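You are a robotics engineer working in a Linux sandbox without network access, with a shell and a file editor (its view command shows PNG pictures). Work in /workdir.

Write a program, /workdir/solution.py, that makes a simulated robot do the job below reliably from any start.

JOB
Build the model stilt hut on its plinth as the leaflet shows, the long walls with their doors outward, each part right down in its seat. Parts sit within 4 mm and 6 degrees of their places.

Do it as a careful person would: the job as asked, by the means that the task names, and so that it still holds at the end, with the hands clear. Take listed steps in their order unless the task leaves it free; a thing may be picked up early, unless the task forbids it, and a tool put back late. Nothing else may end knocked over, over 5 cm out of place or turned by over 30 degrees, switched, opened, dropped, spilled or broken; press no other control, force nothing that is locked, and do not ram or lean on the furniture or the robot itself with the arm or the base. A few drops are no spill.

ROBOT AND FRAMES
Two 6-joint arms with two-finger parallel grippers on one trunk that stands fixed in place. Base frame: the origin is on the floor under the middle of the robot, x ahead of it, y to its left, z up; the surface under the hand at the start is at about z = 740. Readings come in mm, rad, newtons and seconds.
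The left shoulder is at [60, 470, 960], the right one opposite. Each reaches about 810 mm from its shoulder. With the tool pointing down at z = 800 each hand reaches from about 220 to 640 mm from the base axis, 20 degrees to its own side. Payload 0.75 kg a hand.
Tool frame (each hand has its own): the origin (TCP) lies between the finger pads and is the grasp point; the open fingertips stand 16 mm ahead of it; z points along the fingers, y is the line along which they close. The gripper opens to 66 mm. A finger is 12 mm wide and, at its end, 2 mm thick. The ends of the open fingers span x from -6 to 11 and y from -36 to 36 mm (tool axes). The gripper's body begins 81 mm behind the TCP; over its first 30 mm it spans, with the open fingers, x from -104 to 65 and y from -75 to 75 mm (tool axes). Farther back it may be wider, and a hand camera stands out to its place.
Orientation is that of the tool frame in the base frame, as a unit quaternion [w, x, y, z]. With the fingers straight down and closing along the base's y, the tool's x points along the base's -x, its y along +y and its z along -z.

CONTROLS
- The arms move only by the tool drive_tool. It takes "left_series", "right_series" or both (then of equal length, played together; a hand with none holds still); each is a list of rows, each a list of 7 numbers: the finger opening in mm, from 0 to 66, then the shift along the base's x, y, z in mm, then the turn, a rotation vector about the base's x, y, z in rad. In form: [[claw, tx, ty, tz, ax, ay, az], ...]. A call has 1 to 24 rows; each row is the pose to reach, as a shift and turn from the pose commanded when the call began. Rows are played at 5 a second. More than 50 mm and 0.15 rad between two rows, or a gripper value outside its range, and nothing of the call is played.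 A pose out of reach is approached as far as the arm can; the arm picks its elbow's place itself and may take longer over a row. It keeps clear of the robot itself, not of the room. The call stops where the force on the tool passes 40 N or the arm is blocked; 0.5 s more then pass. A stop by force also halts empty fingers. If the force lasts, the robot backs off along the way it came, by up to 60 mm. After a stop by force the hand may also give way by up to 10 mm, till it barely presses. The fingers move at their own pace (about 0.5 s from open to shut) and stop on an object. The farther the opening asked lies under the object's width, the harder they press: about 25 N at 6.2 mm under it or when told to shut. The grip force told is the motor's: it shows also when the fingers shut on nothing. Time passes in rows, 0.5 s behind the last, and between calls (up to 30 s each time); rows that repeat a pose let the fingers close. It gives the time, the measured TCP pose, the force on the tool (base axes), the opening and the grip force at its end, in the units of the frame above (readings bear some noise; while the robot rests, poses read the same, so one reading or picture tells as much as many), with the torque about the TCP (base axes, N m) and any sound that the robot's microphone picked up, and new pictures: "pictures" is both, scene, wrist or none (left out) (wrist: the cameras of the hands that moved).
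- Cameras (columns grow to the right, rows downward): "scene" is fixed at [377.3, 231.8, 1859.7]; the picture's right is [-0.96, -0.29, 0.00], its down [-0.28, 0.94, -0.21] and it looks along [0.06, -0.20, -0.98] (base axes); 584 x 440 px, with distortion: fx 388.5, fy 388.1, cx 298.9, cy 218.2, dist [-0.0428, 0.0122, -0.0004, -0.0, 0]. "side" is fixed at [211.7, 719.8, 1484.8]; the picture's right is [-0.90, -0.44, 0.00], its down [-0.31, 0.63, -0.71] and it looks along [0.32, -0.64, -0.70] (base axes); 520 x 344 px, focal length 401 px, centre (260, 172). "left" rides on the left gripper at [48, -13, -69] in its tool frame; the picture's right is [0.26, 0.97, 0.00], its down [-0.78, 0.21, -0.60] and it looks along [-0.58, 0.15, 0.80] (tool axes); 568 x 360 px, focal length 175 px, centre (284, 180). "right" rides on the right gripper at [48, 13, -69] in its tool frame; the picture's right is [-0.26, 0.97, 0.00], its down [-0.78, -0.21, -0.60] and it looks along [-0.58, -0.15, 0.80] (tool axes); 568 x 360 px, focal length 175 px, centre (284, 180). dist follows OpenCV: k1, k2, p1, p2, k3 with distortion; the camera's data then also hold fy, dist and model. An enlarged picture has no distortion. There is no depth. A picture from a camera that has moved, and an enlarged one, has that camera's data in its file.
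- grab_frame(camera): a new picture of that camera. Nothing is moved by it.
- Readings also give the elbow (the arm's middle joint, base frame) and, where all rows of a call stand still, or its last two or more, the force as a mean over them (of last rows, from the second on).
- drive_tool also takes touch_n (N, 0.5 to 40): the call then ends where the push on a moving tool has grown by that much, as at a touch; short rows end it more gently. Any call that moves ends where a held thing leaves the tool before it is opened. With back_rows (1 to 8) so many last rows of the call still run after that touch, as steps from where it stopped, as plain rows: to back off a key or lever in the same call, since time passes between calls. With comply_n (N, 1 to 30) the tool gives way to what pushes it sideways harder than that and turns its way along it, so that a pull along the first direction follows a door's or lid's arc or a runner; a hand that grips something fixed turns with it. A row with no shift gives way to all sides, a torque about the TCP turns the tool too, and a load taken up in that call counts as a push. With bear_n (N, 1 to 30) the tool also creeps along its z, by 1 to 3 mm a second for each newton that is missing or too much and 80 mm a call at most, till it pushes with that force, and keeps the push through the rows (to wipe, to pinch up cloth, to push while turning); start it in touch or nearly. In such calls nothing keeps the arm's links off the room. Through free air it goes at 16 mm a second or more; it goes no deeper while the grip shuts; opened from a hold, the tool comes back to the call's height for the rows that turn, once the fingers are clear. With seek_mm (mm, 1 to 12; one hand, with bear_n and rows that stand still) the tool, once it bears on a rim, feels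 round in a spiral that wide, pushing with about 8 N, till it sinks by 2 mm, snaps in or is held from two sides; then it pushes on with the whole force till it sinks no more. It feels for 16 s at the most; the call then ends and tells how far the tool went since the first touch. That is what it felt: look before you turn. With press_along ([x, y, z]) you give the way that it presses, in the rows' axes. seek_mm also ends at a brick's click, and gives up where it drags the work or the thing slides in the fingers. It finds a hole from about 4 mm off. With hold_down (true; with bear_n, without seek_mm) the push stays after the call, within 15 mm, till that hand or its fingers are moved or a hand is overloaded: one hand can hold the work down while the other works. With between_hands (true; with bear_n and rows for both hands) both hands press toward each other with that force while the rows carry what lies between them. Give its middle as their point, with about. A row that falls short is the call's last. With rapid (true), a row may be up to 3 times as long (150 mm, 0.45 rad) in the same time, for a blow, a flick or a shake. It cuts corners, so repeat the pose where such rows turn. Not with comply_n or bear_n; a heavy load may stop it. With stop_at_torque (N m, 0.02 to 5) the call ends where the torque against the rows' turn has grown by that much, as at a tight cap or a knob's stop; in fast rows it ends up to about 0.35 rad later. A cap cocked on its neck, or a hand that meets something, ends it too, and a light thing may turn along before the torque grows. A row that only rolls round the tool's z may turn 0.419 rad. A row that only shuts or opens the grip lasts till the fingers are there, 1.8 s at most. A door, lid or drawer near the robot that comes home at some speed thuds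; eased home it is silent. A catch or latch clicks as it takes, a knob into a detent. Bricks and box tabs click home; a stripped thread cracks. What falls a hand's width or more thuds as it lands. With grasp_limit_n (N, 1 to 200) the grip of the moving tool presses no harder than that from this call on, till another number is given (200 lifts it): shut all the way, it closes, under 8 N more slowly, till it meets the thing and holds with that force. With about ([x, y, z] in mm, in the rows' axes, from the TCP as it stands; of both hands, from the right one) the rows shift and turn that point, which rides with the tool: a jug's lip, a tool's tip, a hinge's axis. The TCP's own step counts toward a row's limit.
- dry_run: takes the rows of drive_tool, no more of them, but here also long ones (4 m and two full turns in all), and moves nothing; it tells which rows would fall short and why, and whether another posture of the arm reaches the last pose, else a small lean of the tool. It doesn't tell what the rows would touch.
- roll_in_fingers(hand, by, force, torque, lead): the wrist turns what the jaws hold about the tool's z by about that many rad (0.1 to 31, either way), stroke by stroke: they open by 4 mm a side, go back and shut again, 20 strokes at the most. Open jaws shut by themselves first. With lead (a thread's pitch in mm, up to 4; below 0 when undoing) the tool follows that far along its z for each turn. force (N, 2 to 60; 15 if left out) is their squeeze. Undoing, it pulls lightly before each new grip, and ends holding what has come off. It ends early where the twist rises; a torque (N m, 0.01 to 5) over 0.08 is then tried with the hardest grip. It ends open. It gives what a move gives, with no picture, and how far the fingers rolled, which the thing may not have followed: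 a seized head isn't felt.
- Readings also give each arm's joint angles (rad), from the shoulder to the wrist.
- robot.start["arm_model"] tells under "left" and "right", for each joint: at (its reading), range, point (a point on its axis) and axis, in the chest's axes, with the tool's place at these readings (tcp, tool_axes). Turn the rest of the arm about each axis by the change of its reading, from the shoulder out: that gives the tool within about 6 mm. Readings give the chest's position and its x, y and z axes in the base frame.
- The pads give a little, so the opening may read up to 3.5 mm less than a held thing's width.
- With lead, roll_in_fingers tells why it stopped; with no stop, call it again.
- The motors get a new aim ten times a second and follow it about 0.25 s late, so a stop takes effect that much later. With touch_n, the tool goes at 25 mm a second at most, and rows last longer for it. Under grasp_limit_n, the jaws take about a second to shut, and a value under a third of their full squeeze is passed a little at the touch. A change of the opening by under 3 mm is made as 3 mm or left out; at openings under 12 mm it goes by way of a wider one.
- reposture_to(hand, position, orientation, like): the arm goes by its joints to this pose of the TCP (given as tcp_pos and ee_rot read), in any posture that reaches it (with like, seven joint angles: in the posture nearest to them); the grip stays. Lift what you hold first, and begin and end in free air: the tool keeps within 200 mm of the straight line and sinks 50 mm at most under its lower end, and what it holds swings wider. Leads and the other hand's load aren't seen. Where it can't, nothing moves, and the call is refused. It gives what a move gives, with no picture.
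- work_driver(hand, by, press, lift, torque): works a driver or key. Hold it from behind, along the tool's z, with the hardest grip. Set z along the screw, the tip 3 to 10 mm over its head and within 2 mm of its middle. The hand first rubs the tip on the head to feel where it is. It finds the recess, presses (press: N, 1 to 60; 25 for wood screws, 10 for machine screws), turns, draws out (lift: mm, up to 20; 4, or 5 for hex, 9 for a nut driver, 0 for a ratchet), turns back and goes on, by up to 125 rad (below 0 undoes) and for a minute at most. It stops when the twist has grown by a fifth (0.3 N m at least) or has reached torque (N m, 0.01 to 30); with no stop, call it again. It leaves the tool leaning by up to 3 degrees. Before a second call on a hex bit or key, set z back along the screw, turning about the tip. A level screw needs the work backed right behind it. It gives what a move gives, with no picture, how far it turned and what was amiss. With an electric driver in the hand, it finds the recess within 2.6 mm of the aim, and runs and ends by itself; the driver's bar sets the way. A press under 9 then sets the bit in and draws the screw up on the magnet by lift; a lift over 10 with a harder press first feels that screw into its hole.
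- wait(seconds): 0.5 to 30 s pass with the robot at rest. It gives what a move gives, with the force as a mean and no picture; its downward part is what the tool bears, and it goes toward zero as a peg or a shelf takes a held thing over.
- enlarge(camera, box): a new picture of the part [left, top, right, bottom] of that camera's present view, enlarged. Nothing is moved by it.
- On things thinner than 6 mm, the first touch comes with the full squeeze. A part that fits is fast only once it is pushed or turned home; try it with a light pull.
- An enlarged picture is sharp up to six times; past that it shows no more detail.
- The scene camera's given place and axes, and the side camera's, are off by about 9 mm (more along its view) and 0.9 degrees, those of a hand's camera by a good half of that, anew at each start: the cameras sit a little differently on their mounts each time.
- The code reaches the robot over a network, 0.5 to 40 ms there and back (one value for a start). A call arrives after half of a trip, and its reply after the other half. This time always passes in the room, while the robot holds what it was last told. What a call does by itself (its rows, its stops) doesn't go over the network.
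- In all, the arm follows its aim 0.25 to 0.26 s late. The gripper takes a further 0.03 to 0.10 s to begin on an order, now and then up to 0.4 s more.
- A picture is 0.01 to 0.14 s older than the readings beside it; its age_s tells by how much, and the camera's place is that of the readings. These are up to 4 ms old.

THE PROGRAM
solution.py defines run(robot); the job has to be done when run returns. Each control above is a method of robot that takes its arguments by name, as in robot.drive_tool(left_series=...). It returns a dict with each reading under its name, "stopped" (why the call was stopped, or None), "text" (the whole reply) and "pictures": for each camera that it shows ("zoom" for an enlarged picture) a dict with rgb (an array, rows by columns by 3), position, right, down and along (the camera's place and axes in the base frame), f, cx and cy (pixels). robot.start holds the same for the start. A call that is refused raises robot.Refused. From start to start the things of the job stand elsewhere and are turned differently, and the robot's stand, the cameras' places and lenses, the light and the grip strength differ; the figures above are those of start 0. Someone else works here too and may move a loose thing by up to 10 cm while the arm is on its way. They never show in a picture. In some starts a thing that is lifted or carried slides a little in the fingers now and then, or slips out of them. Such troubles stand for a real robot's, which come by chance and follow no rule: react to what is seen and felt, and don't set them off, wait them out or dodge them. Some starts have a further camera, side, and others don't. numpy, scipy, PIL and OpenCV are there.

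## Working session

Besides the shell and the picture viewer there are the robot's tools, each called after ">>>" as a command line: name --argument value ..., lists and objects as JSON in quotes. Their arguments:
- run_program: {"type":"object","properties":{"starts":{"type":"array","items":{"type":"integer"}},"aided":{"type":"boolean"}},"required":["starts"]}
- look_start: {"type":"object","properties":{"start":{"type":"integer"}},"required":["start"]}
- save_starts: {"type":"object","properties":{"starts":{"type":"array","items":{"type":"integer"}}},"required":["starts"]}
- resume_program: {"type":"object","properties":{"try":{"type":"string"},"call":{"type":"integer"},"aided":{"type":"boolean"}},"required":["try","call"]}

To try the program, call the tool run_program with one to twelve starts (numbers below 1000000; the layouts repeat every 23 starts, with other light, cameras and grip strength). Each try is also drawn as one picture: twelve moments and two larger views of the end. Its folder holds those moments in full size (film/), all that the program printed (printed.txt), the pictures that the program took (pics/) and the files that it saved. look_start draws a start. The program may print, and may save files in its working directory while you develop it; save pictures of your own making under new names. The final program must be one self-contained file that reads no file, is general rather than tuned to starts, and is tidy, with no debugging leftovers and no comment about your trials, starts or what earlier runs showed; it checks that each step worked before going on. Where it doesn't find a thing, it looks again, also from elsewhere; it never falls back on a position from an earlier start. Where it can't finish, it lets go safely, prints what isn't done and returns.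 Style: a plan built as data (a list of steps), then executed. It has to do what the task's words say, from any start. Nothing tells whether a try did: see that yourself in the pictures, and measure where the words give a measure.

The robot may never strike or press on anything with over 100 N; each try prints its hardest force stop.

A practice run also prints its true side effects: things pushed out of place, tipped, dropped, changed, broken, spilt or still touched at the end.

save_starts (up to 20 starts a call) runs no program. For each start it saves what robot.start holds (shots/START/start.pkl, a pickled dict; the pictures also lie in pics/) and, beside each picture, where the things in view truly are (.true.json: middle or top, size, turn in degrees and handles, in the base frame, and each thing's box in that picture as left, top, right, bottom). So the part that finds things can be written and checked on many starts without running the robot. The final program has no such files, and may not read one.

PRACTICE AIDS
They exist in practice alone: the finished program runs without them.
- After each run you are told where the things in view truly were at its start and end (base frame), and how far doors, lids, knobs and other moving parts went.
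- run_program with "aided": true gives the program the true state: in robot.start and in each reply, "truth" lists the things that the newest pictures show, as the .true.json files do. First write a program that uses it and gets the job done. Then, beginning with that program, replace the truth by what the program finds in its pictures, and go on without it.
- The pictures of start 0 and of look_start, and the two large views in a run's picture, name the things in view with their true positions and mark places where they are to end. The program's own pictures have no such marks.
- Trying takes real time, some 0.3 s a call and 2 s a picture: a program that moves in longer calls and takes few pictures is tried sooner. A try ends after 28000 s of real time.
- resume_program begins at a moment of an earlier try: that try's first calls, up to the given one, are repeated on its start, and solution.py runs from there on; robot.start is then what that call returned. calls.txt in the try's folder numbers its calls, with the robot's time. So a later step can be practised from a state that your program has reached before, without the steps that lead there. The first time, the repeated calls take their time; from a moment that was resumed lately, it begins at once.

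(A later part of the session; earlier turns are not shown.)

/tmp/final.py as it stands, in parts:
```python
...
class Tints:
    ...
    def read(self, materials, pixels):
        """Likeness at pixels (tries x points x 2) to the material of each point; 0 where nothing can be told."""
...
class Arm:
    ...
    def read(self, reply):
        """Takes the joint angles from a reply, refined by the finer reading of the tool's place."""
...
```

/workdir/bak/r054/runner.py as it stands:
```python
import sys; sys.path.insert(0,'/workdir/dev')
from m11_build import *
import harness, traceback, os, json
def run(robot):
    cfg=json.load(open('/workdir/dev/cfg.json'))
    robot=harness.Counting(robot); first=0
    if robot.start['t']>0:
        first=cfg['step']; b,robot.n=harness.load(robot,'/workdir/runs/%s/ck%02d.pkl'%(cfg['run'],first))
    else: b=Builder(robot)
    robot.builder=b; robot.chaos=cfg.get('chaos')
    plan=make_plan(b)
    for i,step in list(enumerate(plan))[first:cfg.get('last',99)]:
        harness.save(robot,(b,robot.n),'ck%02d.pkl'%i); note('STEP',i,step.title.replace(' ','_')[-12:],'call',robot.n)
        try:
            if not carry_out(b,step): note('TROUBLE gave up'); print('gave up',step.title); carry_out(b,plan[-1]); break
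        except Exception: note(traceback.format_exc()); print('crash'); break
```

```bash
cd /workdir && cp dev/runner.py solution.py && echo '{"runs":["088_start289"],"steps":1,"cap":1500,"mid":{"after":900,"run":"088_start289","ck":17,"step":15,"last":18,"call":928,"unseat":["front long wall","right end wall"]}}' > dev/cfg.json
```

```text
(no output)
```

>>> resume_program --try "088_start289" --call 656

```text
start 289: the program ran to its end; ended at 721 s after 42 calls; force stops 0; side effects: none; picture: runs/090_start289/film.png
truly, at the start (base frame, mm): hut plinth middle [548.0, -25.0, 755.0], turned -91.0 degrees; dark stilt middle [385.0, 242.0, 782.0], turned -88.0 degrees; dark stilt middle [387.0, 196.0, 782.0], turned -88.0 degrees; dark stilt middle [389.0, 150.0, 782.0], turned -88.0 degrees; dark stilt middle [390.0, 104.0, 782.0], turned -88.0 degrees; dark beam middle [466.0, 344.0, 754.0], turned -7.0 degrees; deck board middle [529.0, 201.0, 747.0], turned -19.0 degrees; long wall middle [327.0, -198.0, 768.0], turned -127.0 degrees; white end wall middle [400.0, -69.0, 764.0], turned -111.0 degrees; roof half middle [600.0, -226.0, 762.0], turned -98.0 degrees; white railing middle [376.0, -437.0, 756.0], turned -95.0 degrees; dark beam middle [319.0, -11.0, 754.0], turned -173.0 degrees; deck board middle [596.0, 433.0, 747.0], turned -167.0 degrees; long wall middle [410.0, -230.0, 768.0], turned -81.0 degrees; white end wall middle [507.0, -317.0, 764.0], turned -144.0 degrees; roof half middle [632.0, -340.0, 762.0], turned 87.0 degrees
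truly, at the end (base frame, mm): hut plinth middle [513.0, -33.0, 755.0], turned -84.0 degrees; dark stilt middle [578.0, 20.0, 784.0], turned -9.0 degrees; dark stilt middle [494.0, 12.0, 784.0], turned -176.0 degrees; dark stilt middle [502.0, -71.0, 784.0], turned -159.0 degrees; dark stilt middle [586.0, -64.0, 784.0], turned -116.0 degrees; dark beam middle [536.0, 16.0, 826.0], turned 96.0 degrees; deck board middle [512.0, -29.0, 833.0], turned -84.0 degrees; long wall middle [514.0, -28.0, 862.0], turned -84.0 degrees; white end wall middle [535.0, 16.0, 858.0], turned 96.0 degrees; roof half middle [600.0, -226.0, 762.0], turned -98.0 degrees; white railing middle [376.0, -437.0, 756.0], turned -95.0 degrees; dark beam middle [545.0, -68.0, 826.0], turned 96.0 degrees; deck board middle [569.0, -23.0, 833.0], turned 96.0 degrees; long wall middle [567.0, -23.0, 862.0], turned 96.0 degrees; white end wall middle [545.0, -67.0, 858.0], turned -85.0 degrees; roof half middle [632.0, -340.0, 762.0], turned 87.0 degrees
```

>>> resume_program --try "088_start289" --call 928

```text
start 289: the program ran to its end; ended at 1944 s after 601 calls; force stops 0; side effects: none; picture: runs/091_start289/film.png
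truly, at the start (base frame, mm): hut plinth middle [548.0, -25.0, 755.0], turned -91.0 degrees; dark stilt middle [385.0, 242.0, 782.0], turned -88.0 degrees; dark stilt middle [387.0, 196.0, 782.0], turned -88.0 degrees; dark stilt middle [389.0, 150.0, 782.0], turned -88.0 degrees; dark stilt middle [390.0, 104.0, 782.0], turned -88.0 degrees; dark beam middle [466.0, 344.0, 754.0], turned -7.0 degrees; deck board middle [529.0, 201.0, 747.0], turned -19.0 degrees; long wall middle [327.0, -198.0, 768.0], turned -127.0 degrees; white end wall middle [400.0, -69.0, 764.0], turned -111.0 degrees; roof half middle [600.0, -226.0, 762.0], turned -98.0 degrees; white railing middle [376.0, -437.0, 756.0], turned -95.0 degrees; dark beam middle [319.0, -11.0, 754.0], turned -173.0 degrees; deck board middle [596.0, 433.0, 747.0], turned -167.0 degrees; long wall middle [410.0, -230.0, 768.0], turned -81.0 degrees; white end wall middle [507.0, -317.0, 764.0], turned -144.0 degrees; roof half middle [632.0, -340.0, 762.0], turned 87.0 degrees
truly, at the end (base frame, mm): hut plinth middle [513.0, -33.0, 755.0], turned -85.0 degrees; dark stilt middle [494.0, 12.0, 784.0], turned -177.0 degrees; dark stilt middle [502.0, -71.0, 784.0], turned -161.0 degrees; deck board middle [512.0, -28.0, 833.0], turned -84.0 degrees; long wall middle [513.0, -28.0, 862.0], turned -85.0 degrees; white end wall middle [537.0, 17.0, 858.0], turned 96.0 degrees; roof half middle [600.0, -226.0, 762.0], turned -98.0 degrees; white railing middle [376.0, -437.0, 756.0], turned -95.0 degrees; deck board middle [569.0, -22.0, 833.0], turned 96.0 degrees; long wall middle [567.0, -22.0, 862.0], turned 95.0 degrees; white end wall middle [543.0, -67.0, 858.0], turned 96.0 degrees; roof half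 middle [632.0, -340.0, 762.0], turned 87.0 degrees; white railing middle [565.0, -456.0, 756.0], turned -160.0 degrees; white flag pole middle [329.0, 247.0, 796.0], turned 61.0 degrees; wooden stair middle [669.0, 236.0, 774.0], turned 79.0 degrees; blue boat middle [414.0, -354.0, 752.0], turned 166.0 degrees
seat part 10 (wall): no part can be brought to the place of the front long wall
seat part 10 (wall): no part can be brought to the place of the front long wall
seat part 10 (wall): the front long wall doesn't go in
```

```bash
cd /workdir; grep -v "votes\|  each\|alone\|  #" runs/090_start289/log.txt | cut -c1-200 | tail -42; grep "^==\|TROUBLE\|STEP\|! call\|rests\|gauge\|seated" runs/091_start289/log.txt | cut -c1-200
```

```text
resumed 088_start289 17
STEP 17 art_12_(end) call 656
== left end wall right cost 3.5 tilt 46.0 at [ 0.   -4.37 50.4 ]   t 681.7
  look end [  0.88 125.64] vote -0.25 all [  0.87 724.84] bias [ 0.17  0.1   0.48  0.02 -0.15 -0.12] sd [0.69 0.69 0.05 0.05 0.05 0.3 ]
  hover 0.5 7.92
  hover 1.18 2.04
  hover 1.23 0.64
  look end [  0.85 142.56] vote -0.19 all [  0.88 648.2 ] bias [-0.07  0.    0.83 -0.04 -0.12 -0.02] sd [0.66 0.69 0.05 0.05 0.05 0.3 ]
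  hover 0.57 6.61
  hover 0.61 2.49
  hover 1.25 -0.61
  lower 3.39 [-0.04  0.04  2.33] [ 0.27  0.14 -0.02] [-3.6  0.3  4.3] None
  lower -0.0 [ 0.48  0.21 -0.26] [ 0.34 -0.27  0.05] [-1.3 -0.1  4.2] None
  gripped 13.0 13.9 [ 0.32 -0.38  0.83 -0.   -0.01 -0.  ]
  view [0. 0. 0.] 18
  look end [  0.81 203.64] vote 0.73 all [  0.74 775.04] bias [ 0.66 -0.69  0.32  0.09  0.01  0.04] sd [0.09 0.2  0.22 0.46 0.19 0.23]
  in hand [-0.38  1.29 -0.    1.11  0.32  0.29]
  hover 1.03 -0.79
  look end [  0.83 226.4 ] vote 0.81 all [  0.81 840.96] bias [ 0.79 -0.75  0.51  0.03 -0.02  0.08] sd [0.07 0.15 0.17 0.37 0.15 0.17]
  in hand [-0.36  1.3  -0.    1.1   0.3   0.45]
  hover 0.92 -0.77
  hover 0.18 -0.67
  lower 5.53 [0.81 1.05 7.73] [ 0.17  0.18 -0.11] [-0.8 -0.7  3. ] None
  lower 2.53 [-0.26  0.32  2.67] [ 0.    0.52 -0.31] [-10.5 -15.3  -1. ] None
  lower -0.0 [-0.29  0.31  1.56] [ 0.06  0.59 -0.44] [-6.3 -7.5  2.4] None
  lower -1.5 [-1.28 -0.8  -7.24] [-0.44  0.92 -0.09] [5.6 8.7 1.8] None
  peck [0. 0.] [ 0.77 -1.38 35.56] 35.63
  look end [  0.92 172.72] vote 0.81 all [   0.84 1191.64] bias [ 0.63 -0.55  0.67  0.08  0.17  0.05] sd [0.1  0.36 0.19 0.45 0.18 0.18]
  in hand [-0.3   0.86 -0.16  0.74  0.24  0.53]
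  gauge [[0.6, -0.4, 36.1], [0.3, -0.4, 34.6]] [-0.09 -0.03]
  lower 12.45 [-1.32 -1.2   6.  ] [-0.39  1.62 -0.05] [ 6.6 10.6  0.9] None
  lower 3.1 [-0.17  0.38  5.11] [ 0.13  1.25 -0.05] [-0.6 -1.   2.4] None
  lower 0.1 [-0.41 -0.74 -1.64] [ 0.01  1.26 -0.08] [2.6 5.3 2.7] None
  look end [  0.94 108.12] vote 0.73 all [   0.81 1427.56] bias [ 0.36 -0.29  0.95  0.15  0.5   0.09] sd [0.15 0.5  0.22 0.54 0.24 0.21]
  in hand [-0.28  0.78 -0.18  0.74  0.21  0.5 ]
  gauge [[0.0, -0.0, 19.1], [0.3, -0.1, 17.5]] [-0.01  0.03]
  rests 18.44 seen 19.09 least 10.43 lift 20.0
  look end [  0.97 121.76] vote 0.33 all [   0.84 1301.92] bias [ 0.34 -0.31  0.32  0.19  0.27  0.08] sd [0.42 0.6  0.42 0.39 0.51 0.4 ]
  seated 0.97 [-0.33 -0.1   0.04 -0.15  0.39  0.07]
STEP 15 rt_10_(wall) call 940
TROUBLE no part can be brought to the place of the front long wall
== examine wall [431.65 -38.78 774.72]
== RAKE wall right cost 13.42 [-8.51 48.26  0.  ]
== search left ((480, 260, 960), 0, 0, 0)
== search left ((480, 260, 960), -90, 0, 0)
== search left ((400, 330, 960), 90, 0, 0)
== search left ((330, 230, 1000), -40, 0, 180)
== search left ((470, 60, 1000), -60, 25, 90)
== examine wall [407.81 -20.24 773.31]
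== search right ((480, 260, 960), 0, 0, 0)
== search right ((480, 260, 960), -90, 0, 0)
== search right ((400, 330, 960), 90, 0, 0)
== examine wall [ 307.3  -282.82  806.49]
== search right ((330, 230, 1000), -40, 0, 180)
== search right ((470, 60, 1000), -60, 25, 90)
TROUBLE no part can be brought to the place of the front long wall
== search left ((480, 260, 960), 0, 0, 0)
== search left ((480, 260, 960), -90, 0, 0)
== search left ((400, 330, 960), 90, 0, 0)
== search left ((330, 230, 1000), -40, 0, 180)
== search left ((470, 60, 1000), -60, 25, 90)
== examine wall [396.59 -70.76 766.45]
== search right ((480, 260, 960), 0, 0, 0)
== search right ((480, 260, 960), -90, 0, 0)
== search right ((400, 330, 960), 90, 0, 0)
== search right ((330, 230, 1000), -40, 0, 180)
== search right ((470, 60, 1000), -60, 25, 90)
== RELAY wall right cost 16.25 tilt 90.0 at [45.79  8.87 24.9 ]  FROM 86 TO 89 t 1543.1
  rests -0.85
== front long wall right cost 3.38 tilt 40.0 at [54.62  1.75 21.96]  FROM 89 TO 0 t 1611.7
  gauge [[-1.0, -0.4, 9.2], [-1.5, -0.1, -0.7]] [ 0.02 -0.  ]
  rests -0.16 seen 9.22 least 0.0 lift 0.0
  gauge [[-0.1, -0.6, 9.1], [-0.8, -1.1, -1.1]] [ 0.01 -0.  ]
  rests -2.51 seen 9.1 least 0.0 lift 0.0
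  gauge [[-0.3, -0.3, 7.7], [-0.7, 0.3, -0.8]] [ 0.04 -0.02]
  rests -2.92 seen 7.65 least 0.0 lift 0.0
  gauge [[1.4, 0.4, 7.3], [1.0, -0.3, -0.9]] [-0.   -0.01]
  rests -2.02 seen 7.3 least 0.0 lift 0.0
  gauge [[0.6, 0.5, 6.6], [0.3, 0.9, 0.3]] [-0.   -0.03]
  rests -1.19 seen 6.64 least 0.0 lift 0.0
TROUBLE the front long wall doesn't go in
== examine wall [ 522.43 -209.48  740.  ]
== examine wall [ 526.58 -207.    740.  ]
== RELAY wall right cost 4.96 tilt 12.0 at [ 7.38  0.   28.  ]   t 1756.8
  rests 0.72
== front long wall right cost 1.45 tilt 32.0 at [ 5.94  0.   40.77]   t 1793.7
  gauge [[-1.5, 1.1, 1.6], [-1.5, 0.9, 0.7]] [-0.    0.16]
  rests 0.94 seen 1.61 least 0.0 lift 0.0
  seated 0.87 [ 0.17 -0.11  1.    0.56  0.65  0.17]
== suspect back long wall
  seated 0.74 [-0.13  0.43  0.63 -0.01  0.07 -0.4 ]
STEP 16 art_11_(end) call 1434
== right end wall right cost 1.85 tilt 32.0 at [ 0.    2.54 57.46]   t 1851.0
  gauge [[-0.2, 0.7, 42.2], [-0.2, 0.7, 40.7]] [-0.07 -0.  ]
  gauge [[0.2, -0.1, 19.5], [0.4, -0.0, 18.8]] [ 0.01 -0.02]
  rests 19.08 seen 19.48 least 0.0 lift 20.0
  seated 0.97 [-0.03  0.18  0.16 -0.46 -0.46  0.01]
STEP 17 art_12_(end) call 1481
== left end wall left cost 3.12 tilt 46.0 at [ 0.    7.14 47.02]   t 1896.8
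  gauge [[1.3, 1.2, 42.6], [0.5, 1.2, 42.7]] [-0.02  0.02]
  gauge [[0.2, 0.2, 19.4], [0.5, 0.2, 19.5]] [-0.06  0.06]
  rests 19.58 seen 19.54 least 13.23 lift 20.73
  seated 0.94 [ 0.18 -0.35  0.6   0.35 -0.88  0.49]
```

```bash
cd /workdir && cp dev/runner.py solution.py && echo '{"cap":6000}' > dev/cfg.json; mkdir -p bak/r092 && cp dev/m*.py bak/r092/; cat dev/brief.sh; cat dev/br2.sh; df -h /workdir | tail -1; nproc
```

```text
#!/bin/bash
# brief.sh rundir [first step] [last step] : short view of the log
grep -E "^==|^STEP|rests|seated|pressed|Error|TROUBLE|line [0-9]+|^!|refuted|gone" $1/log.txt | sed -E 's/ at \[[^]]*\]//; s/ guides \[\]//; s/ lift 0.0//; s/\[ +/[/g; s/ +\]/]/g; s/\| t:.*//' | cut -c1-150 | awk -v a=${2:-0} -v b=${3:-99} '/^STEP/{s=$2; if(s>=a&&s<=b) printf "\n%s c%s",$2,$NF;next} s>=a&&s<=b {gsub(/ +/," "); printf " |%s",$0} END{print ""}'
#!/bin/bash
bash dev/brief.sh runs/$1 $2 $3 | sed -E "s/\| (left|right) joints[^|]*//g; s/drive_tool//g; s/ cost [0-9.]*//g; s/ tilt [0-9.]*//g; s/ t [0-9.]+//g; s/\|TROUBLE the [a-z]+ has slipped out of the fingers//g; s/\| rests [^|]*//g; s/(seated [0-9.]+) \[[^]]*\]/\1/g; s/([0-9]{2,3})\.[0-9]+/\1/g; s/ +/ /g"
/dev/vda        252G   31G   51G  38% /
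2
```

>>> run_program --starts '[298,299,300,301,302,303,304,305,306,307,308,309]'

```text
start 298: the program ran to its end; ended at 1368 s after 1280 calls; force stops 0; side effects: none; picture: runs/092_start298/film.png
truly, at the start (base frame, mm): hut plinth middle [581.0, -11.0, 755.0], turned -105.0 degrees; dark stilt middle [393.0, 280.0, 782.0], turned -92.0 degrees; dark stilt middle [391.0, 234.0, 782.0], turned -92.0 degrees; dark stilt middle [390.0, 188.0, 782.0], turned -92.0 degrees; dark stilt middle [388.0, 143.0, 782.0], turned -92.0 degrees; dark beam middle [551.0, 153.0, 754.0], turned -95.0 degrees; deck board middle [583.0, 291.0, 747.0], turned 180.0 degrees; long wall middle [385.0, -215.0, 768.0], turned -76.0 degrees; white end wall middle [561.0, -172.0, 764.0], turned -108.0 degrees; roof half middle [395.0, 54.0, 762.0], turned 161.0 degrees; white railing middle [408.0, -346.0, 756.0], turned 111.0 degrees; dark beam middle [531.0, 210.0, 754.0], turned -81.0 degrees; deck board middle [569.0, 415.0, 747.0], turned 29.0 degrees; long wall middle [462.0, -222.0, 768.0], turned -93.0 degrees; white end wall middle [423.0, -114.0, 764.0], turned 28.0 degrees; roof half middle [670.0, -325.0, 762.0], turned 89.0 degrees
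truly, at the end (base frame, mm): hut plinth middle [544.0, 5.0, 755.0], turned -103.0 degrees; dark stilt middle [521.0, -28.0, 784.0], turned 167.0 degrees; dark stilt middle [540.0, 54.0, 784.0], turned 169.0 degrees; dark stilt middle [603.0, -47.0, 784.0], turned -106.0 degrees; dark stilt middle [622.0, 35.0, 784.0], turned -147.0 degrees; dark beam middle [581.0, 45.0, 826.0], turned -103.0 degrees; deck board middle [544.0, 10.0, 833.0], turned 77.0 degrees; long wall middle [598.0, -2.0, 862.0], turned 77.0 degrees; white end wall middle [563.0, -37.0, 858.0], turned -103.0 degrees; roof half middle [579.0, 32.0, 906.0], turned -103.0 degrees; white railing middle [590.0, 81.0, 850.0], turned -102.0 degrees; dark beam middle [563.0, -37.0, 826.0], turned -103.0 degrees; deck board middle [600.0, -2.0, 833.0], turned -103.0 degrees; long wall middle [546.0, 10.0, 862.0], turned -103.0 degrees; white end wall middle [581.0, 45.0, 858.0], turned 77.0 degrees; roof half middle [567.0, -24.0, 906.0], turned 77.0 degrees

start 299: the program ran to its end; ended at 1227 s after 1157 calls; force stops 0; side effects: none; picture: runs/092_start299/film.png
truly, at the start (base frame, mm): hut plinth middle [528.0, 5.0, 755.0], turned -97.0 degrees; dark stilt middle [375.0, 269.0, 782.0], turned -91.0 degrees; dark stilt middle [375.0, 223.0, 782.0], turned -91.0 degrees; dark stilt middle [374.0, 177.0, 782.0], turned -91.0 degrees; dark stilt middle [373.0, 131.0, 782.0], turned -91.0 degrees; dark beam middle [488.0, 177.0, 754.0], turned -97.0 degrees; deck board middle [517.0, 262.0, 747.0], turned -4.0 degrees; long wall middle [375.0, -175.0, 768.0], turned 78.0 degrees; white end wall middle [498.0, -164.0, 764.0], turned -135.0 degrees; roof half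 middle [602.0, -194.0, 762.0], turned -87.0 degrees; white railing middle [689.0, -417.0, 756.0], turned 160.0 degrees; dark beam middle [360.0, -13.0, 754.0], turned 170.0 degrees; deck board middle [592.0, 412.0, 747.0], turned 15.0 degrees; long wall middle [428.0, -211.0, 768.0], turned -101.0 degrees; white end wall middle [607.0, -291.0, 764.0], turned 130.0 degrees; roof half middle [708.0, -296.0, 762.0], turned 72.0 degrees
truly, at the end (base frame, mm): hut plinth middle [500.0, 33.0, 755.0], turned -100.0 degrees; dark stilt middle [577.0, 67.0, 784.0], turned -27.0 degrees; dark stilt middle [562.0, -16.0, 784.0], turned -25.0 degrees; dark stilt middle [494.0, 82.0, 784.0], turned 5.0 degrees; dark stilt middle [479.0, -1.0, 784.0], turned -162.0 degrees; dark beam middle [521.0, -8.0, 826.0], turned -100.0 degrees; deck board middle [557.0, 28.0, 833.0], turned -100.0 degrees; long wall middle [555.0, 29.0, 862.0], turned 80.0 degrees; white end wall middle [536.0, 75.0, 858.0], turned -100.0 degrees; roof half middle [534.0, 62.0, 906.0], turned -100.0 degrees; white railing middle [515.0, -44.0, 850.0], turned 79.0 degrees; dark beam middle [536.0, 75.0, 826.0], turned -100.0 degrees; deck board middle [501.0, 38.0, 833.0], turned -100.0 degrees; long wall middle [503.0, 38.0, 862.0], turned -100.0 degrees; white end wall middle [522.0, -8.0, 858.0], turned -100.0 degrees; roof half middle [524.0, 6.0, 906.0], turned 80.0 degrees

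start 300: the program ran to its end; ended at 1454 s after 1365 calls; force stops 0; side effects: none; picture: runs/092_start300/film.png
truly, at the start (base frame, mm): hut plinth middle [474.0, -74.0, 755.0], turned 84.0 degrees; dark stilt middle [354.0, 222.0, 782.0], turned -85.0 degrees; dark stilt middle [358.0, 176.0, 782.0], turned -85.0 degrees; dark stilt middle [362.0, 130.0, 782.0], turned -85.0 degrees; dark stilt middle [367.0, 84.0, 782.0], turned -85.0 degrees; dark beam middle [546.0, 82.0, 754.0], turned -81.0 degrees; deck board middle [595.0, 226.0, 747.0], turned -12.0 degrees; long wall middle [369.0, -323.0, 768.0], turned -83.0 degrees; white end wall middle [469.0, -247.0, 764.0], turned 37.0 degrees; roof half middle [563.0, -248.0, 762.0], turned -100.0 degrees; white railing middle [509.0, -507.0, 756.0], turned 44.0 degrees; dark beam middle [504.0, 139.0, 754.0], turned -90.0 degrees; deck board middle [526.0, 335.0, 747.0], turned 0.0 degrees; long wall middle [424.0, -301.0, 768.0], turned -89.0 degrees; white end wall middle [534.0, -327.0, 764.0], turned -136.0 degrees; roof half middle [671.0, -361.0, 762.0], turned -177.0 degrees
truly, at the end (base frame, mm): hut plinth middle [434.0, -78.0, 755.0], turned 88.0 degrees; dark stilt middle [366.0, -39.0, 784.0], turned 148.0 degrees; dark stilt middle [363.0, -123.0, 784.0], turned 176.0 degrees; dark stilt middle [447.0, -126.0, 784.0], turned -168.0 degrees; dark stilt middle [450.0, -42.0, 784.0], turned -137.0 degrees; dark beam middle [406.0, -124.0, 826.0], turned -92.0 degrees; deck board middle [436.0, -83.0, 833.0], turned -92.0 degrees; long wall middle [381.0, -81.0, 862.0], turned -92.0 degrees; white end wall middle [409.0, -40.0, 858.0], turned -92.0 degrees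; roof half middle [409.0, -53.0, 906.0], turned 88.0 degrees; white railing middle [410.0, -3.0, 850.0], turned 88.0 degrees; dark beam middle [409.0, -40.0, 826.0], turned -92.0 degrees; deck board middle [379.0, -81.0, 833.0], turned -92.0 degrees; long wall middle [434.0, -83.0, 862.0], turned 88.0 degrees; white end wall middle [406.0, -124.0, 858.0], turned -92.0 degrees; roof half middle [407.0, -110.0, 906.0], turned -92.0 degrees
seat part 15 (roof): the roof isn't where it was
seat part 18 (stairs): there is no room to set the stairs down as it is held

start 301: the program ran to its end; ended at 1513 s after 1440 calls; force stops 0; side effects: none; picture: runs/092_start301/film.png
truly, at the start (base frame, mm): hut plinth middle [572.0, 59.0, 755.0], turned -90.0 degrees; dark stilt middle [389.0, 329.0, 782.0], turned -88.0 degrees; dark stilt middle [391.0, 283.0, 782.0], turned -88.0 degrees; dark stilt middle [392.0, 237.0, 782.0], turned -88.0 degrees; dark stilt middle [394.0, 191.0, 782.0], turned -88.0 degrees; dark beam middle [559.0, 208.0, 754.0], turned -85.0 degrees; deck board middle [771.0, 350.0, 747.0], turned 0.0 degrees; long wall middle [412.0, -161.0, 768.0], turned -110.0 degrees; white end wall middle [554.0, -108.0, 764.0], turned -13.0 degrees; roof half middle [466.0, -381.0, 762.0], turned 6.0 degrees; white railing middle [509.0, -253.0, 756.0], turned -125.0 degrees; dark beam middle [484.0, 310.0, 754.0], turned 43.0 degrees; deck board middle [552.0, 489.0, 747.0], turned 125.0 degrees; long wall middle [514.0, -170.0, 768.0], turned -5.0 degrees; white end wall middle [644.0, -187.0, 764.0], turned 30.0 degrees; roof half middle [730.0, -301.0, 762.0], turned 0.0 degrees
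truly, at the end (base frame, mm): hut plinth middle [532.0, 55.0, 755.0], turned -86.0 degrees; dark stilt middle [514.0, 101.0, 784.0], turned 4.0 degrees; dark stilt middle [521.0, 17.0, 784.0], turned 170.0 degrees; dark stilt middle [598.0, 108.0, 784.0], turned 170.0 degrees; dark stilt middle [605.0, 24.0, 784.0], turned -163.0 degrees; dark beam middle [563.0, 20.0, 826.0], turned -86.0 degrees; deck board middle [532.0, 60.0, 833.0], turned -85.0 degrees; long wall middle [587.0, 64.0, 862.0], turned 94.0 degrees; white end wall middle [563.0, 20.0, 858.0], turned -86.0 degrees; roof half middle [558.0, 90.0, 906.0], turned 94.0 degrees; white railing middle [567.0, -17.0, 850.0], turned -87.0 degrees; dark beam middle [557.0, 104.0, 826.0], turned -86.0 degrees; deck board middle [589.0, 64.0, 833.0], turned 95.0 degrees; long wall middle [533.0, 60.0, 862.0], turned -86.0 degrees; white end wall middle [557.0, 103.0, 858.0], turned 94.0 degrees; roof half middle [562.0, 33.0, 906.0], turned 94.0 degrees
seat part 16 (roof): the roof isn't where it was
seat part 17 (boat): the stairs has slipped out of the fingers

start 302: the program ran to its end; ended at 1158 s after 1113 calls; force stops 0; side effects: none; picture: runs/092_start302/film.png
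truly, at the start (base frame, mm): hut plinth middle [469.0, -38.0, 755.0], turned -88.0 degrees; dark stilt middle [329.0, 251.0, 782.0], turned -89.0 degrees; dark stilt middle [330.0, 205.0, 782.0], turned -89.0 degrees; dark stilt middle [331.0, 159.0, 782.0], turned -89.0 degrees; dark stilt middle [332.0, 113.0, 782.0], turned -89.0 degrees; dark beam middle [469.0, 227.0, 754.0], turned 90.0 degrees; deck board middle [630.0, 312.0, 747.0], turned 18.0 degrees; long wall middle [295.0, -250.0, 768.0], turned -68.0 degrees; white end wall middle [514.0, -228.0, 764.0], turned -112.0 degrees; roof half middle [287.0, -75.0, 762.0], turned -20.0 degrees; white railing middle [419.0, -314.0, 756.0], turned -66.0 degrees; dark beam middle [272.0, 209.0, 754.0], turned -174.0 degrees; deck board middle [420.0, 366.0, 747.0], turned 84.0 degrees; long wall middle [396.0, -230.0, 768.0], turned -16.0 degrees; white end wall middle [581.0, -276.0, 764.0], turned -105.0 degrees; roof half middle [438.0, -412.0, 762.0], turned -51.0 degrees
truly, at the end (base frame, mm): hut plinth middle [469.0, -38.0, 755.0], turned -88.0 degrees; dark stilt middle [453.0, 8.0, 784.0], turned -12.0 degrees; dark stilt middle [456.0, -76.0, 784.0], turned 167.0 degrees; dark stilt middle [537.0, 11.0, 784.0], turned -166.0 degrees; dark stilt middle [541.0, -73.0, 784.0], turned -120.0 degrees; dark beam middle [499.0, -74.0, 826.0], turned 93.0 degrees; deck board middle [469.0, -33.0, 833.0], turned -87.0 degrees; long wall middle [470.0, -33.0, 862.0], turned -88.0 degrees; white end wall middle [498.0, -74.0, 858.0], turned -88.0 degrees; roof half middle [496.0, -3.0, 906.0], turned -87.0 degrees; white railing middle [500.0, -111.0, 850.0], turned 93.0 degrees; dark beam middle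 [495.0, 10.0, 826.0], turned 93.0 degrees; deck board middle [525.0, -31.0, 833.0], turned 93.0 degrees; long wall middle [524.0, -31.0, 862.0], turned 93.0 degrees; white end wall middle [494.0, 10.0, 858.0], turned -88.0 degrees; roof half middle [498.0, -60.0, 906.0], turned 93.0 degrees
seat part 8 (deck): the deck has slipped out of the fingers

start 303: the program ran to its end; ended at 1133 s after 1103 calls; force stops 0; side effects: none; picture: runs/092_start303/film.png
truly, at the start (base frame, mm): hut plinth middle [522.0, 49.0, 755.0], turned -85.0 degrees; dark stilt middle [347.0, 284.0, 782.0], turned -94.0 degrees; dark stilt middle [344.0, 238.0, 782.0], turned -94.0 degrees; dark stilt middle [341.0, 192.0, 782.0], turned -94.0 degrees; dark stilt middle [338.0, 146.0, 782.0], turned -94.0 degrees; dark beam middle [562.0, 225.0, 754.0], turned 75.0 degrees; deck board middle [496.0, 537.0, 747.0], turned 170.0 degrees; long wall middle [390.0, -206.0, 768.0], turned 89.0 degrees; white end wall middle [365.0, -49.0, 764.0], turned -156.0 degrees; roof half middle [581.0, -177.0, 762.0], turned 93.0 degrees; white railing middle [326.0, -232.0, 756.0], turned -19.0 degrees; dark beam middle [694.0, 356.0, 754.0], turned 132.0 degrees; deck board middle [481.0, 399.0, 747.0], turned -5.0 degrees; long wall middle [427.0, -170.0, 768.0], turned -87.0 degrees; white end wall middle [476.0, -260.0, 764.0], turned 26.0 degrees; roof half middle [613.0, -284.0, 762.0], turned -95.0 degrees
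truly, at the end (base frame, mm): hut plinth middle [522.0, 49.0, 755.0], turned -85.0 degrees; dark stilt middle [503.0, 95.0, 784.0], turned 152.0 degrees; dark stilt middle [511.0, 11.0, 784.0], turned 170.0 degrees; dark stilt middle [587.0, 102.0, 784.0], turned -176.0 degrees; dark stilt middle [595.0, 19.0, 784.0], turned -163.0 degrees; dark beam middle [546.0, 99.0, 826.0], turned 95.0 degrees; deck board middle [578.0, 59.0, 833.0], turned 95.0 degrees; long wall middle [576.0, 59.0, 862.0], turned 95.0 degrees; white end wall middle [553.0, 15.0, 858.0], turned 95.0 degrees; roof half middle [552.0, 28.0, 906.0], turned 94.0 degrees; white railing middle [542.0, 135.0, 850.0], turned -85.0 degrees; dark beam middle [553.0, 15.0, 826.0], turned 95.0 degrees; deck board middle [521.0, 54.0, 833.0], turned 95.0 degrees; long wall middle [523.0, 55.0, 862.0], turned -85.0 degrees; white end wall middle [545.0, 99.0, 858.0], turned -85.0 degrees; roof half middle [547.0, 85.0, 906.0], turned -86.0 degrees

start 304: the program ran to its end; ended at 1336 s after 1248 calls; force stops 0; side effects: none; picture: runs/092_start304/film.png
truly, at the start (base frame, mm): hut plinth middle [531.0, 44.0, 755.0], turned -93.0 degrees; dark stilt middle [347.0, 324.0, 782.0], turned -96.0 degrees; dark stilt middle [342.0, 279.0, 782.0], turned -96.0 degrees; dark stilt middle [337.0, 233.0, 782.0], turned -96.0 degrees; dark stilt middle [333.0, 187.0, 782.0], turned -96.0 degrees; dark beam middle [522.0, 235.0, 754.0], turned -51.0 degrees; deck board middle [622.0, 494.0, 747.0], turned 69.0 degrees; long wall middle [344.0, -233.0, 768.0], turned -95.0 degrees; white end wall middle [507.0, -139.0, 764.0], turned -71.0 degrees; roof half middle [338.0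, -74.0, 762.0], turned 102.0 degrees; white railing middle [643.0, -389.0, 756.0], turned -43.0 degrees; dark beam middle [355.0, 43.0, 754.0], turned -45.0 degrees; deck board middle [489.0, 436.0, 747.0], turned -94.0 degrees; long wall middle [451.0, -160.0, 768.0], turned -84.0 degrees; white end wall middle [400.0, -224.0, 764.0], turned 84.0 degrees; roof half middle [677.0, -248.0, 762.0], turned -86.0 degrees
truly, at the end (base frame, mm): hut plinth middle [532.0, 44.0, 755.0], turned -93.0 degrees; dark stilt middle [604.0, 87.0, 784.0], turned -20.0 degrees; dark stilt middle [515.0, 7.0, 784.0], turned -16.0 degrees; dark stilt middle [520.0, 92.0, 784.0], turned 160.0 degrees; dark stilt middle [599.0, 3.0, 784.0], turned -156.0 degrees; dark beam middle [561.0, 90.0, 826.0], turned -93.0 degrees; deck board middle [531.0, 49.0, 833.0], turned -93.0 degrees; long wall middle [533.0, 49.0, 862.0], turned -93.0 degrees; white end wall middle [557.0, 5.0, 858.0], turned -93.0 degrees; roof half middle [561.0, 77.0, 906.0], turned 87.0 degrees; white railing middle [563.0, 126.0, 850.0], turned 87.0 degrees; dark beam middle [557.0, 6.0, 826.0], turned -93.0 degrees; deck board middle [588.0, 46.0, 833.0], turned 87.0 degrees; long wall middle [586.0, 46.0, 862.0], turned 87.0 degrees; white end wall middle [561.0, 90.0, 858.0], turned -93.0 degrees; roof half middle [558.0, 20.0, 906.0], turned 87.0 degrees
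lay awkward parts ready: the roof has slipped out of the fingers

start 305: the program ran to its end; ended at 1189 s after 1137 calls; force stops 0; side effects: none; picture: runs/092_start305/film.png
truly, at the start (base frame, mm): hut plinth middle [541.0, -27.0, 755.0], turned -93.0 degrees; dark stilt middle [375.0, 240.0, 782.0], turned -91.0 degrees; dark stilt middle [375.0, 194.0, 782.0], turned -91.0 degrees; dark stilt middle [374.0, 148.0, 782.0], turned -91.0 degrees; dark stilt middle [374.0, 102.0, 782.0], turned -91.0 degrees; dark beam middle [352.0, 6.0, 754.0], turned 54.0 degrees; deck board middle [734.0, 264.0, 747.0], turned -21.0 degrees; long wall middle [357.0, -218.0, 768.0], turned -101.0 degrees; white end wall middle [511.0, -187.0, 764.0], turned -129.0 degrees; roof half middle [610.0, -200.0, 762.0], turned -90.0 degrees; white railing middle [593.0, -435.0, 756.0], turned -166.0 degrees; dark beam middle [483.0, 204.0, 754.0], turned 167.0 degrees; deck board middle [490.0, 447.0, 747.0], turned -58.0 degrees; long wall middle [414.0, -233.0, 768.0], turned -95.0 degrees; white end wall middle [539.0, -273.0, 764.0], turned -75.0 degrees; roof half middle [473.0, -478.0, 762.0], turned -178.0 degrees
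truly, at the end (base frame, mm): hut plinth middle [505.0, -35.0, 755.0], turned -86.0 degrees; dark stilt middle [487.0, 11.0, 784.0], turned 171.0 degrees; dark stilt middle [493.0, -73.0, 784.0], turned -175.0 degrees; dark stilt middle [571.0, 18.0, 784.0], turned -164.0 degrees; dark stilt middle [577.0, -66.0, 784.0], turned -132.0 degrees; dark beam middle [529.0, 14.0, 826.0], turned 94.0 degrees; deck board middle [504.0, -29.0, 833.0], turned -86.0 degrees; long wall middle [559.0, -25.0, 862.0], turned 94.0 degrees; white end wall middle [529.0, 15.0, 858.0], turned -86.0 degrees; roof half middle [530.0, 1.0, 906.0], turned -86.0 degrees; white railing middle [526.0, 52.0, 850.0], turned -86.0 degrees; deck board middle [561.0, -25.0, 833.0], turned -86.0 degrees; long wall middle [506.0, -29.0, 862.0], turned -86.0 degrees; white end wall middle [535.0, -69.0, 858.0], turned -86.0 degrees; roof half middle [534.0, -56.0, 906.0], turned -86.0 degrees; white railing middle [538.0, -106.0, 850.0], turned -86.0 degrees
seat part 5 (beam): the beam isn't where it was

start 306: the program ran to its end; ended at 1152 s after 1137 calls; force stops 0; side effects: none; picture: runs/092_start306/film.png
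truly, at the start (base frame, mm): hut plinth middle [492.0, 90.0, 755.0], turned -88.0 degrees; dark stilt middle [339.0, 299.0, 782.0], turned -91.0 degrees; dark stilt middle [338.0, 253.0, 782.0], turned -91.0 degrees; dark stilt middle [337.0, 207.0, 782.0], turned -91.0 degrees; dark stilt middle [336.0, 161.0, 782.0], turned -91.0 degrees; dark beam middle [435.0, 254.0, 754.0], turned -90.0 degrees; deck board middle [613.0, 409.0, 747.0], turned -161.0 degrees; long wall middle [322.0, -176.0, 768.0], turned 96.0 degrees; white end wall middle [452.0, -69.0, 764.0], turned -107.0 degrees; roof half middle [540.0, -147.0, 762.0], turned -83.0 degrees; white railing middle [346.0, -4.0, 756.0], turned 0.0 degrees; dark beam middle [454.0, 306.0, 754.0], turned -103.0 degrees; deck board middle [369.0, 484.0, 747.0], turned 88.0 degrees; long wall middle [277.0, -24.0, 768.0], turned -81.0 degrees; white end wall middle [427.0, -120.0, 764.0], turned -103.0 degrees; roof half middle [559.0, -257.0, 762.0], turned -162.0 degrees
truly, at the end (base frame, mm): hut plinth middle [492.0, 90.0, 755.0], turned -88.0 degrees; dark stilt middle [476.0, 136.0, 784.0], turned 34.0 degrees; dark stilt middle [479.0, 53.0, 784.0], turned 151.0 degrees; dark stilt middle [560.0, 139.0, 784.0], turned -178.0 degrees; dark stilt middle [563.0, 55.0, 784.0], turned -179.0 degrees; dark beam middle [521.0, 54.0, 826.0], turned 92.0 degrees; deck board middle [491.0, 95.0, 833.0], turned 92.0 degrees; long wall middle [546.0, 96.0, 862.0], turned 92.0 degrees; white end wall middle [520.0, 54.0, 858.0], turned -88.0 degrees; roof half middle [521.0, 67.0, 906.0], turned -89.0 degrees; white railing middle [522.0, 17.0, 850.0], turned 92.0 degrees; dark beam middle [518.0, 138.0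, 826.0], turned 92.0 degrees; deck board middle [548.0, 96.0, 833.0], turned 92.0 degrees; long wall middle [493.0, 95.0, 862.0], turned -88.0 degrees; white end wall middle [517.0, 138.0, 858.0], turned -88.0 degrees; roof half middle [518.0, 124.0, 906.0], turned 92.0 degrees

start 307: the program ran to its end; ended at 1140 s after 1115 calls; force stops 0; side effects: none; picture: runs/092_start307/film.png
truly, at the start (base frame, mm): hut plinth middle [542.0, -121.0, 755.0], turned -91.0 degrees; dark stilt middle [362.0, 184.0, 782.0], turned -90.0 degrees; dark stilt middle [361.0, 138.0, 782.0], turned -90.0 degrees; dark stilt middle [361.0, 92.0, 782.0], turned -90.0 degrees; dark stilt middle [361.0, 46.0, 782.0], turned -90.0 degrees; dark beam middle [366.0, -123.0, 754.0], turned 34.0 degrees; deck board middle [608.0, 194.0, 747.0], turned 178.0 degrees; long wall middle [346.0, -334.0, 768.0], turned -66.0 degrees; white end wall middle [491.0, -269.0, 764.0], turned -54.0 degrees; roof half middle [523.0, -476.0, 762.0], turned -118.0 degrees; white railing middle [343.0, -422.0, 756.0], turned 95.0 degrees; dark beam middle [468.0, 40.0, 754.0], turned -111.0 degrees; deck board middle [560.0, 352.0, 747.0], turned 151.0 degrees; long wall middle [404.0, -296.0, 768.0], turned -94.0 degrees; white end wall middle [560.0, -289.0, 764.0], turned 28.0 degrees; roof half middle [711.0, -394.0, 762.0], turned -137.0 degrees
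truly, at the end (base frame, mm): hut plinth middle [542.0, -121.0, 755.0], turned -91.0 degrees; dark stilt middle [527.0, -157.0, 784.0], turned 180.0 degrees; dark stilt middle [528.0, -73.0, 784.0], turned -78.0 degrees; dark stilt middle [611.0, -159.0, 784.0], turned -121.0 degrees; dark stilt middle [612.0, -75.0, 784.0], turned -168.0 degrees; dark beam middle [571.0, -74.0, 826.0], turned 89.0 degrees; deck board middle [599.0, -116.0, 833.0], turned -91.0 degrees; long wall middle [597.0, -116.0, 862.0], turned 89.0 degrees; white end wall middle [570.0, -157.0, 858.0], turned -92.0 degrees; roof half middle [571.0, -86.0, 906.0], turned 89.0 degrees; white railing middle [572.0, -36.0, 850.0], turned -91.0 degrees; dark beam middle [569.0, -157.0, 826.0], turned -91.0 degrees; deck board middle [542.0, -115.0, 833.0], turned 89.0 degrees; long wall middle [543.0, -115.0, 862.0], turned -91.0 degrees; white end wall middle [570.0, -74.0, 858.0], turned -91.0 degrees; roof half middle [570.0, -144.0, 906.0], turned -91.0 degrees
seat part 5 (beam): the beam isn't where it was

start 308: the program ran to its end; ended at 1177 s after 1098 calls; force stops 0; side effects: none; picture: runs/092_start308/film.png
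truly, at the start (base frame, mm): hut plinth middle [577.0, -20.0, 755.0], turned -90.0 degrees; dark stilt middle [399.0, 255.0, 782.0], turned -97.0 degrees; dark stilt middle [393.0, 209.0, 782.0], turned -97.0 degrees; dark stilt middle [387.0, 164.0, 782.0], turned -97.0 degrees; dark stilt middle [381.0, 118.0, 782.0], turned -97.0 degrees; dark beam middle [402.0, -38.0, 754.0], turned -152.0 degrees; deck board middle [698.0, 241.0, 747.0], turned -168.0 degrees; long wall middle [404.0, -246.0, 768.0], turned -74.0 degrees; white end wall middle [673.0, -226.0, 764.0], turned -42.0 degrees; roof half middle [558.0, -403.0, 762.0], turned -144.0 degrees; white railing middle [455.0, -320.0, 756.0], turned -3.0 degrees; dark beam middle [523.0, 293.0, 754.0], turned 155.0 degrees; deck board middle [671.0, 400.0, 747.0], turned -35.0 degrees; long wall middle [507.0, -238.0, 768.0], turned -109.0 degrees; white end wall middle [575.0, -269.0, 764.0], turned -144.0 degrees; roof half middle [673.0, -363.0, 762.0], turned -5.0 degrees
truly, at the end (base frame, mm): hut plinth middle [537.0, -24.0, 755.0], turned -86.0 degrees; dark stilt middle [520.0, 22.0, 784.0], turned 170.0 degrees; dark stilt middle [525.0, -62.0, 784.0], turned 170.0 degrees; dark stilt middle [604.0, 27.0, 784.0], turned -163.0 degrees; dark stilt middle [609.0, -57.0, 784.0], turned -132.0 degrees; dark beam middle [567.0, -59.0, 826.0], turned -86.0 degrees; deck board middle [537.0, -19.0, 833.0], turned 93.0 degrees; long wall middle [591.0, -16.0, 862.0], turned 94.0 degrees; white end wall middle [562.0, 24.0, 858.0], turned -86.0 degrees; roof half middle [567.0, -46.0, 906.0], turned -87.0 degrees; white railing middle [560.0, 61.0, 850.0], turned -87.0 degrees; dark beam middle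 [562.0, 25.0, 826.0], turned -86.0 degrees; deck board middle [593.0, -15.0, 833.0], turned -86.0 degrees; long wall middle [538.0, -19.0, 862.0], turned -87.0 degrees; white end wall middle [567.0, -59.0, 858.0], turned -86.0 degrees; roof half middle [563.0, 11.0, 906.0], turned 93.0 degrees

start 309: the program ran to its end; ended at 1193 s after 1148 calls; force stops 0; side effects: none; picture: runs/092_start309/film.png
truly, at the start (base frame, mm): hut plinth middle [546.0, -50.0, 755.0], turned -85.0 degrees; dark stilt middle [378.0, 205.0, 782.0], turned -88.0 degrees; dark stilt middle [380.0, 159.0, 782.0], turned -88.0 degrees; dark stilt middle [381.0, 113.0, 782.0], turned -88.0 degrees; dark stilt middle [383.0, 67.0, 782.0], turned -88.0 degrees; dark beam middle [607.0, 391.0, 754.0], turned 34.0 degrees; deck board middle [521.0, 198.0, 747.0], turned -12.0 degrees; long wall middle [330.0, -351.0, 768.0], turned 76.0 degrees; white end wall middle [462.0, -252.0, 764.0], turned 163.0 degrees; roof half middle [360.0, -83.0, 762.0], turned 102.0 degrees; white railing middle [462.0, -443.0, 756.0], turned -95.0 degrees; dark beam middle [350.0, -4.0, 754.0], turned -108.0 degrees; deck board middle [477.0, 397.0, 747.0], turned 91.0 degrees; long wall middle [386.0, -231.0, 768.0], turned -82.0 degrees; white end wall middle [566.0, -239.0, 764.0], turned -127.0 degrees; roof half middle [598.0, -336.0, 762.0], turned -131.0 degrees
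truly, at the end (base frame, mm): hut plinth middle [509.0, -59.0, 755.0], turned -77.0 degrees; dark stilt middle [567.0, 3.0, 784.0], turned -2.0 degrees; dark stilt middle [485.0, -16.0, 784.0], turned -169.0 degrees; dark stilt middle [504.0, -98.0, 784.0], turned -63.0 degrees; dark stilt middle [586.0, -79.0, 784.0], turned -108.0 degrees; dark beam middle [526.0, -7.0, 826.0], turned 103.0 degrees; deck board middle [508.0, -54.0, 833.0], turned -77.0 degrees; long wall middle [562.0, -41.0, 862.0], turned 103.0 degrees; white end wall middle [545.0, -88.0, 858.0], turned 103.0 degrees; roof half middle [530.0, -19.0, 906.0], turned -77.0 degrees; white railing middle [553.0, -124.0, 850.0], turned -77.0 degrees; dark beam middle [545.0, -88.0, 826.0], turned -77.0 degrees; deck board middle [563.0, -41.0, 833.0], turned 103.0 degrees; long wall middle [510.0, -53.0, 862.0], turned -77.0 degrees; white end wall middle [527.0, -6.0, 858.0], turned -77.0 degrees; roof half middle [542.0, -75.0, 906.0], turned -77.0 degrees
```

```bash
cd /workdir; for d in runs/092_*; do echo "$d $(grep '^STEP' $d/log.txt | tail -1) | $(grep -c 'TROUBLE' $d/log.txt) | $(grep -c 'heard' $d/log.txt)"; grep "TROUBLE\|heard\|RIGHT\|RAKE\|pressed\|suspect" $d/log.txt | cut -c1-170 | sed 's/^/    /'; done; python3 - <<'E'
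import glob,re
for f in sorted(glob.glob('/workdir/runs/092*/log.txt')):
    L=open(f).read().split('\n'); cur=None;n=0
    for l in L+['== end']:
        if l.startswith('== '):
            if n>1: print(f[14:26],cur[:60],n,rs)
            cur=l;n=0;rs=[]
        if l.startswith('  rests') and 'seen' in l: n+=1; rs.append(l[8:30])
E
```

```text
runs/092_start298 STEP 27 _hands_clear call 1277 | 0 | 0
runs/092_start299 STEP 27 _hands_clear call 1154 | 0 | 0
    == suspect back long wall
    == suspect front long wall
runs/092_start300 STEP 27 _hands_clear call 1362 | 2 | 0
    == suspect front long wall
    TROUBLE the roof isn't where it was
    TROUBLE there is no room to set the stairs down as it is held
runs/092_start301 STEP 27 _hands_clear call 1437 | 2 | 0
    TROUBLE the roof isn't where it was
    TROUBLE the stairs has slipped out of the fingers
runs/092_start302 STEP 27 _hands_clear call 1110 | 1 | 0
    TROUBLE the deck has slipped out of the fingers
runs/092_start303 STEP 27 _hands_clear call 1100 | 0 | 0
    == suspect front long wall
runs/092_start304 STEP 27 _hands_clear call 1245 | 1 | 0
    TROUBLE the roof has slipped out of the fingers
    == suspect front long wall
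runs/092_start305 STEP 27 _hands_clear call 1134 | 1 | 0
    TROUBLE the beam isn't where it was
runs/092_start306 STEP 27 _hands_clear call 1134 | 0 | 0
runs/092_start307 STEP 27 _hands_clear call 1112 | 1 | 0
    TROUBLE the beam isn't where it was
runs/092_start308 STEP 27 _hands_clear call 1095 | 0 | 0
runs/092_start309 STEP 27 _hands_clear call 1145 | 0 | 0
092_start298 == right railing right cost 3.87 tilt 23.0 at [ 0.   29.78 4 2 ['13.05 seen 13.21 least', '2.21 seen 1.89 least 0']
092_start300 == flagpole right cost 1.13 tilt 23.0 at [-1.28  0.   53.6 ] 2 ['15.66 seen 15.1 least ', '-0.81 seen -0.87 least']
092_start301 == right railing right cost 3.43 tilt 32.0 at [ 0.   43.94 4 2 ['10.73 seen 10.71 least', '1.04 seen 2.17 least 0']
092_start304 == back left stilt left cost 1.6 tilt 32.0 at [ 2.46 -0.66 4 2 ['15.27 seen 16.5 least ', '0.14 seen 0.25 least 0']
092_start304 == front right stilt left cost 1.42 tilt 23.0 at [ 1.11 -0.6 2 ['15.58 seen 15.94 least', '-0.45 seen -0.39 least']
092_start304 == right railing right cost 3.55 tilt 32.0 at [ 0.   43.94 4 2 ['11.36 seen 11.86 least', '3.52 seen 4.8 least 0.']
092_start306 == right railing left cost 3.36 tilt 32.0 at [ 0.   34.44 40 3 ['11.84 seen 12.28 least', '10.81 seen 10.74 least', '2.29 seen 2.82 least 0']
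092_start306 == boat right cost 1.86 tilt 23.0 at [ 0.   -4.97 31.06]   t 2 ['5.14 seen 5.03 least 0', '0.07 seen 0.27 least 0']
092_start308 == back long wall right cost 5.48 tilt 51.0 at [-55.43   1.7 2 ['25.37 seen 26.62 least', '0.13 seen 1.16 least 0']
```

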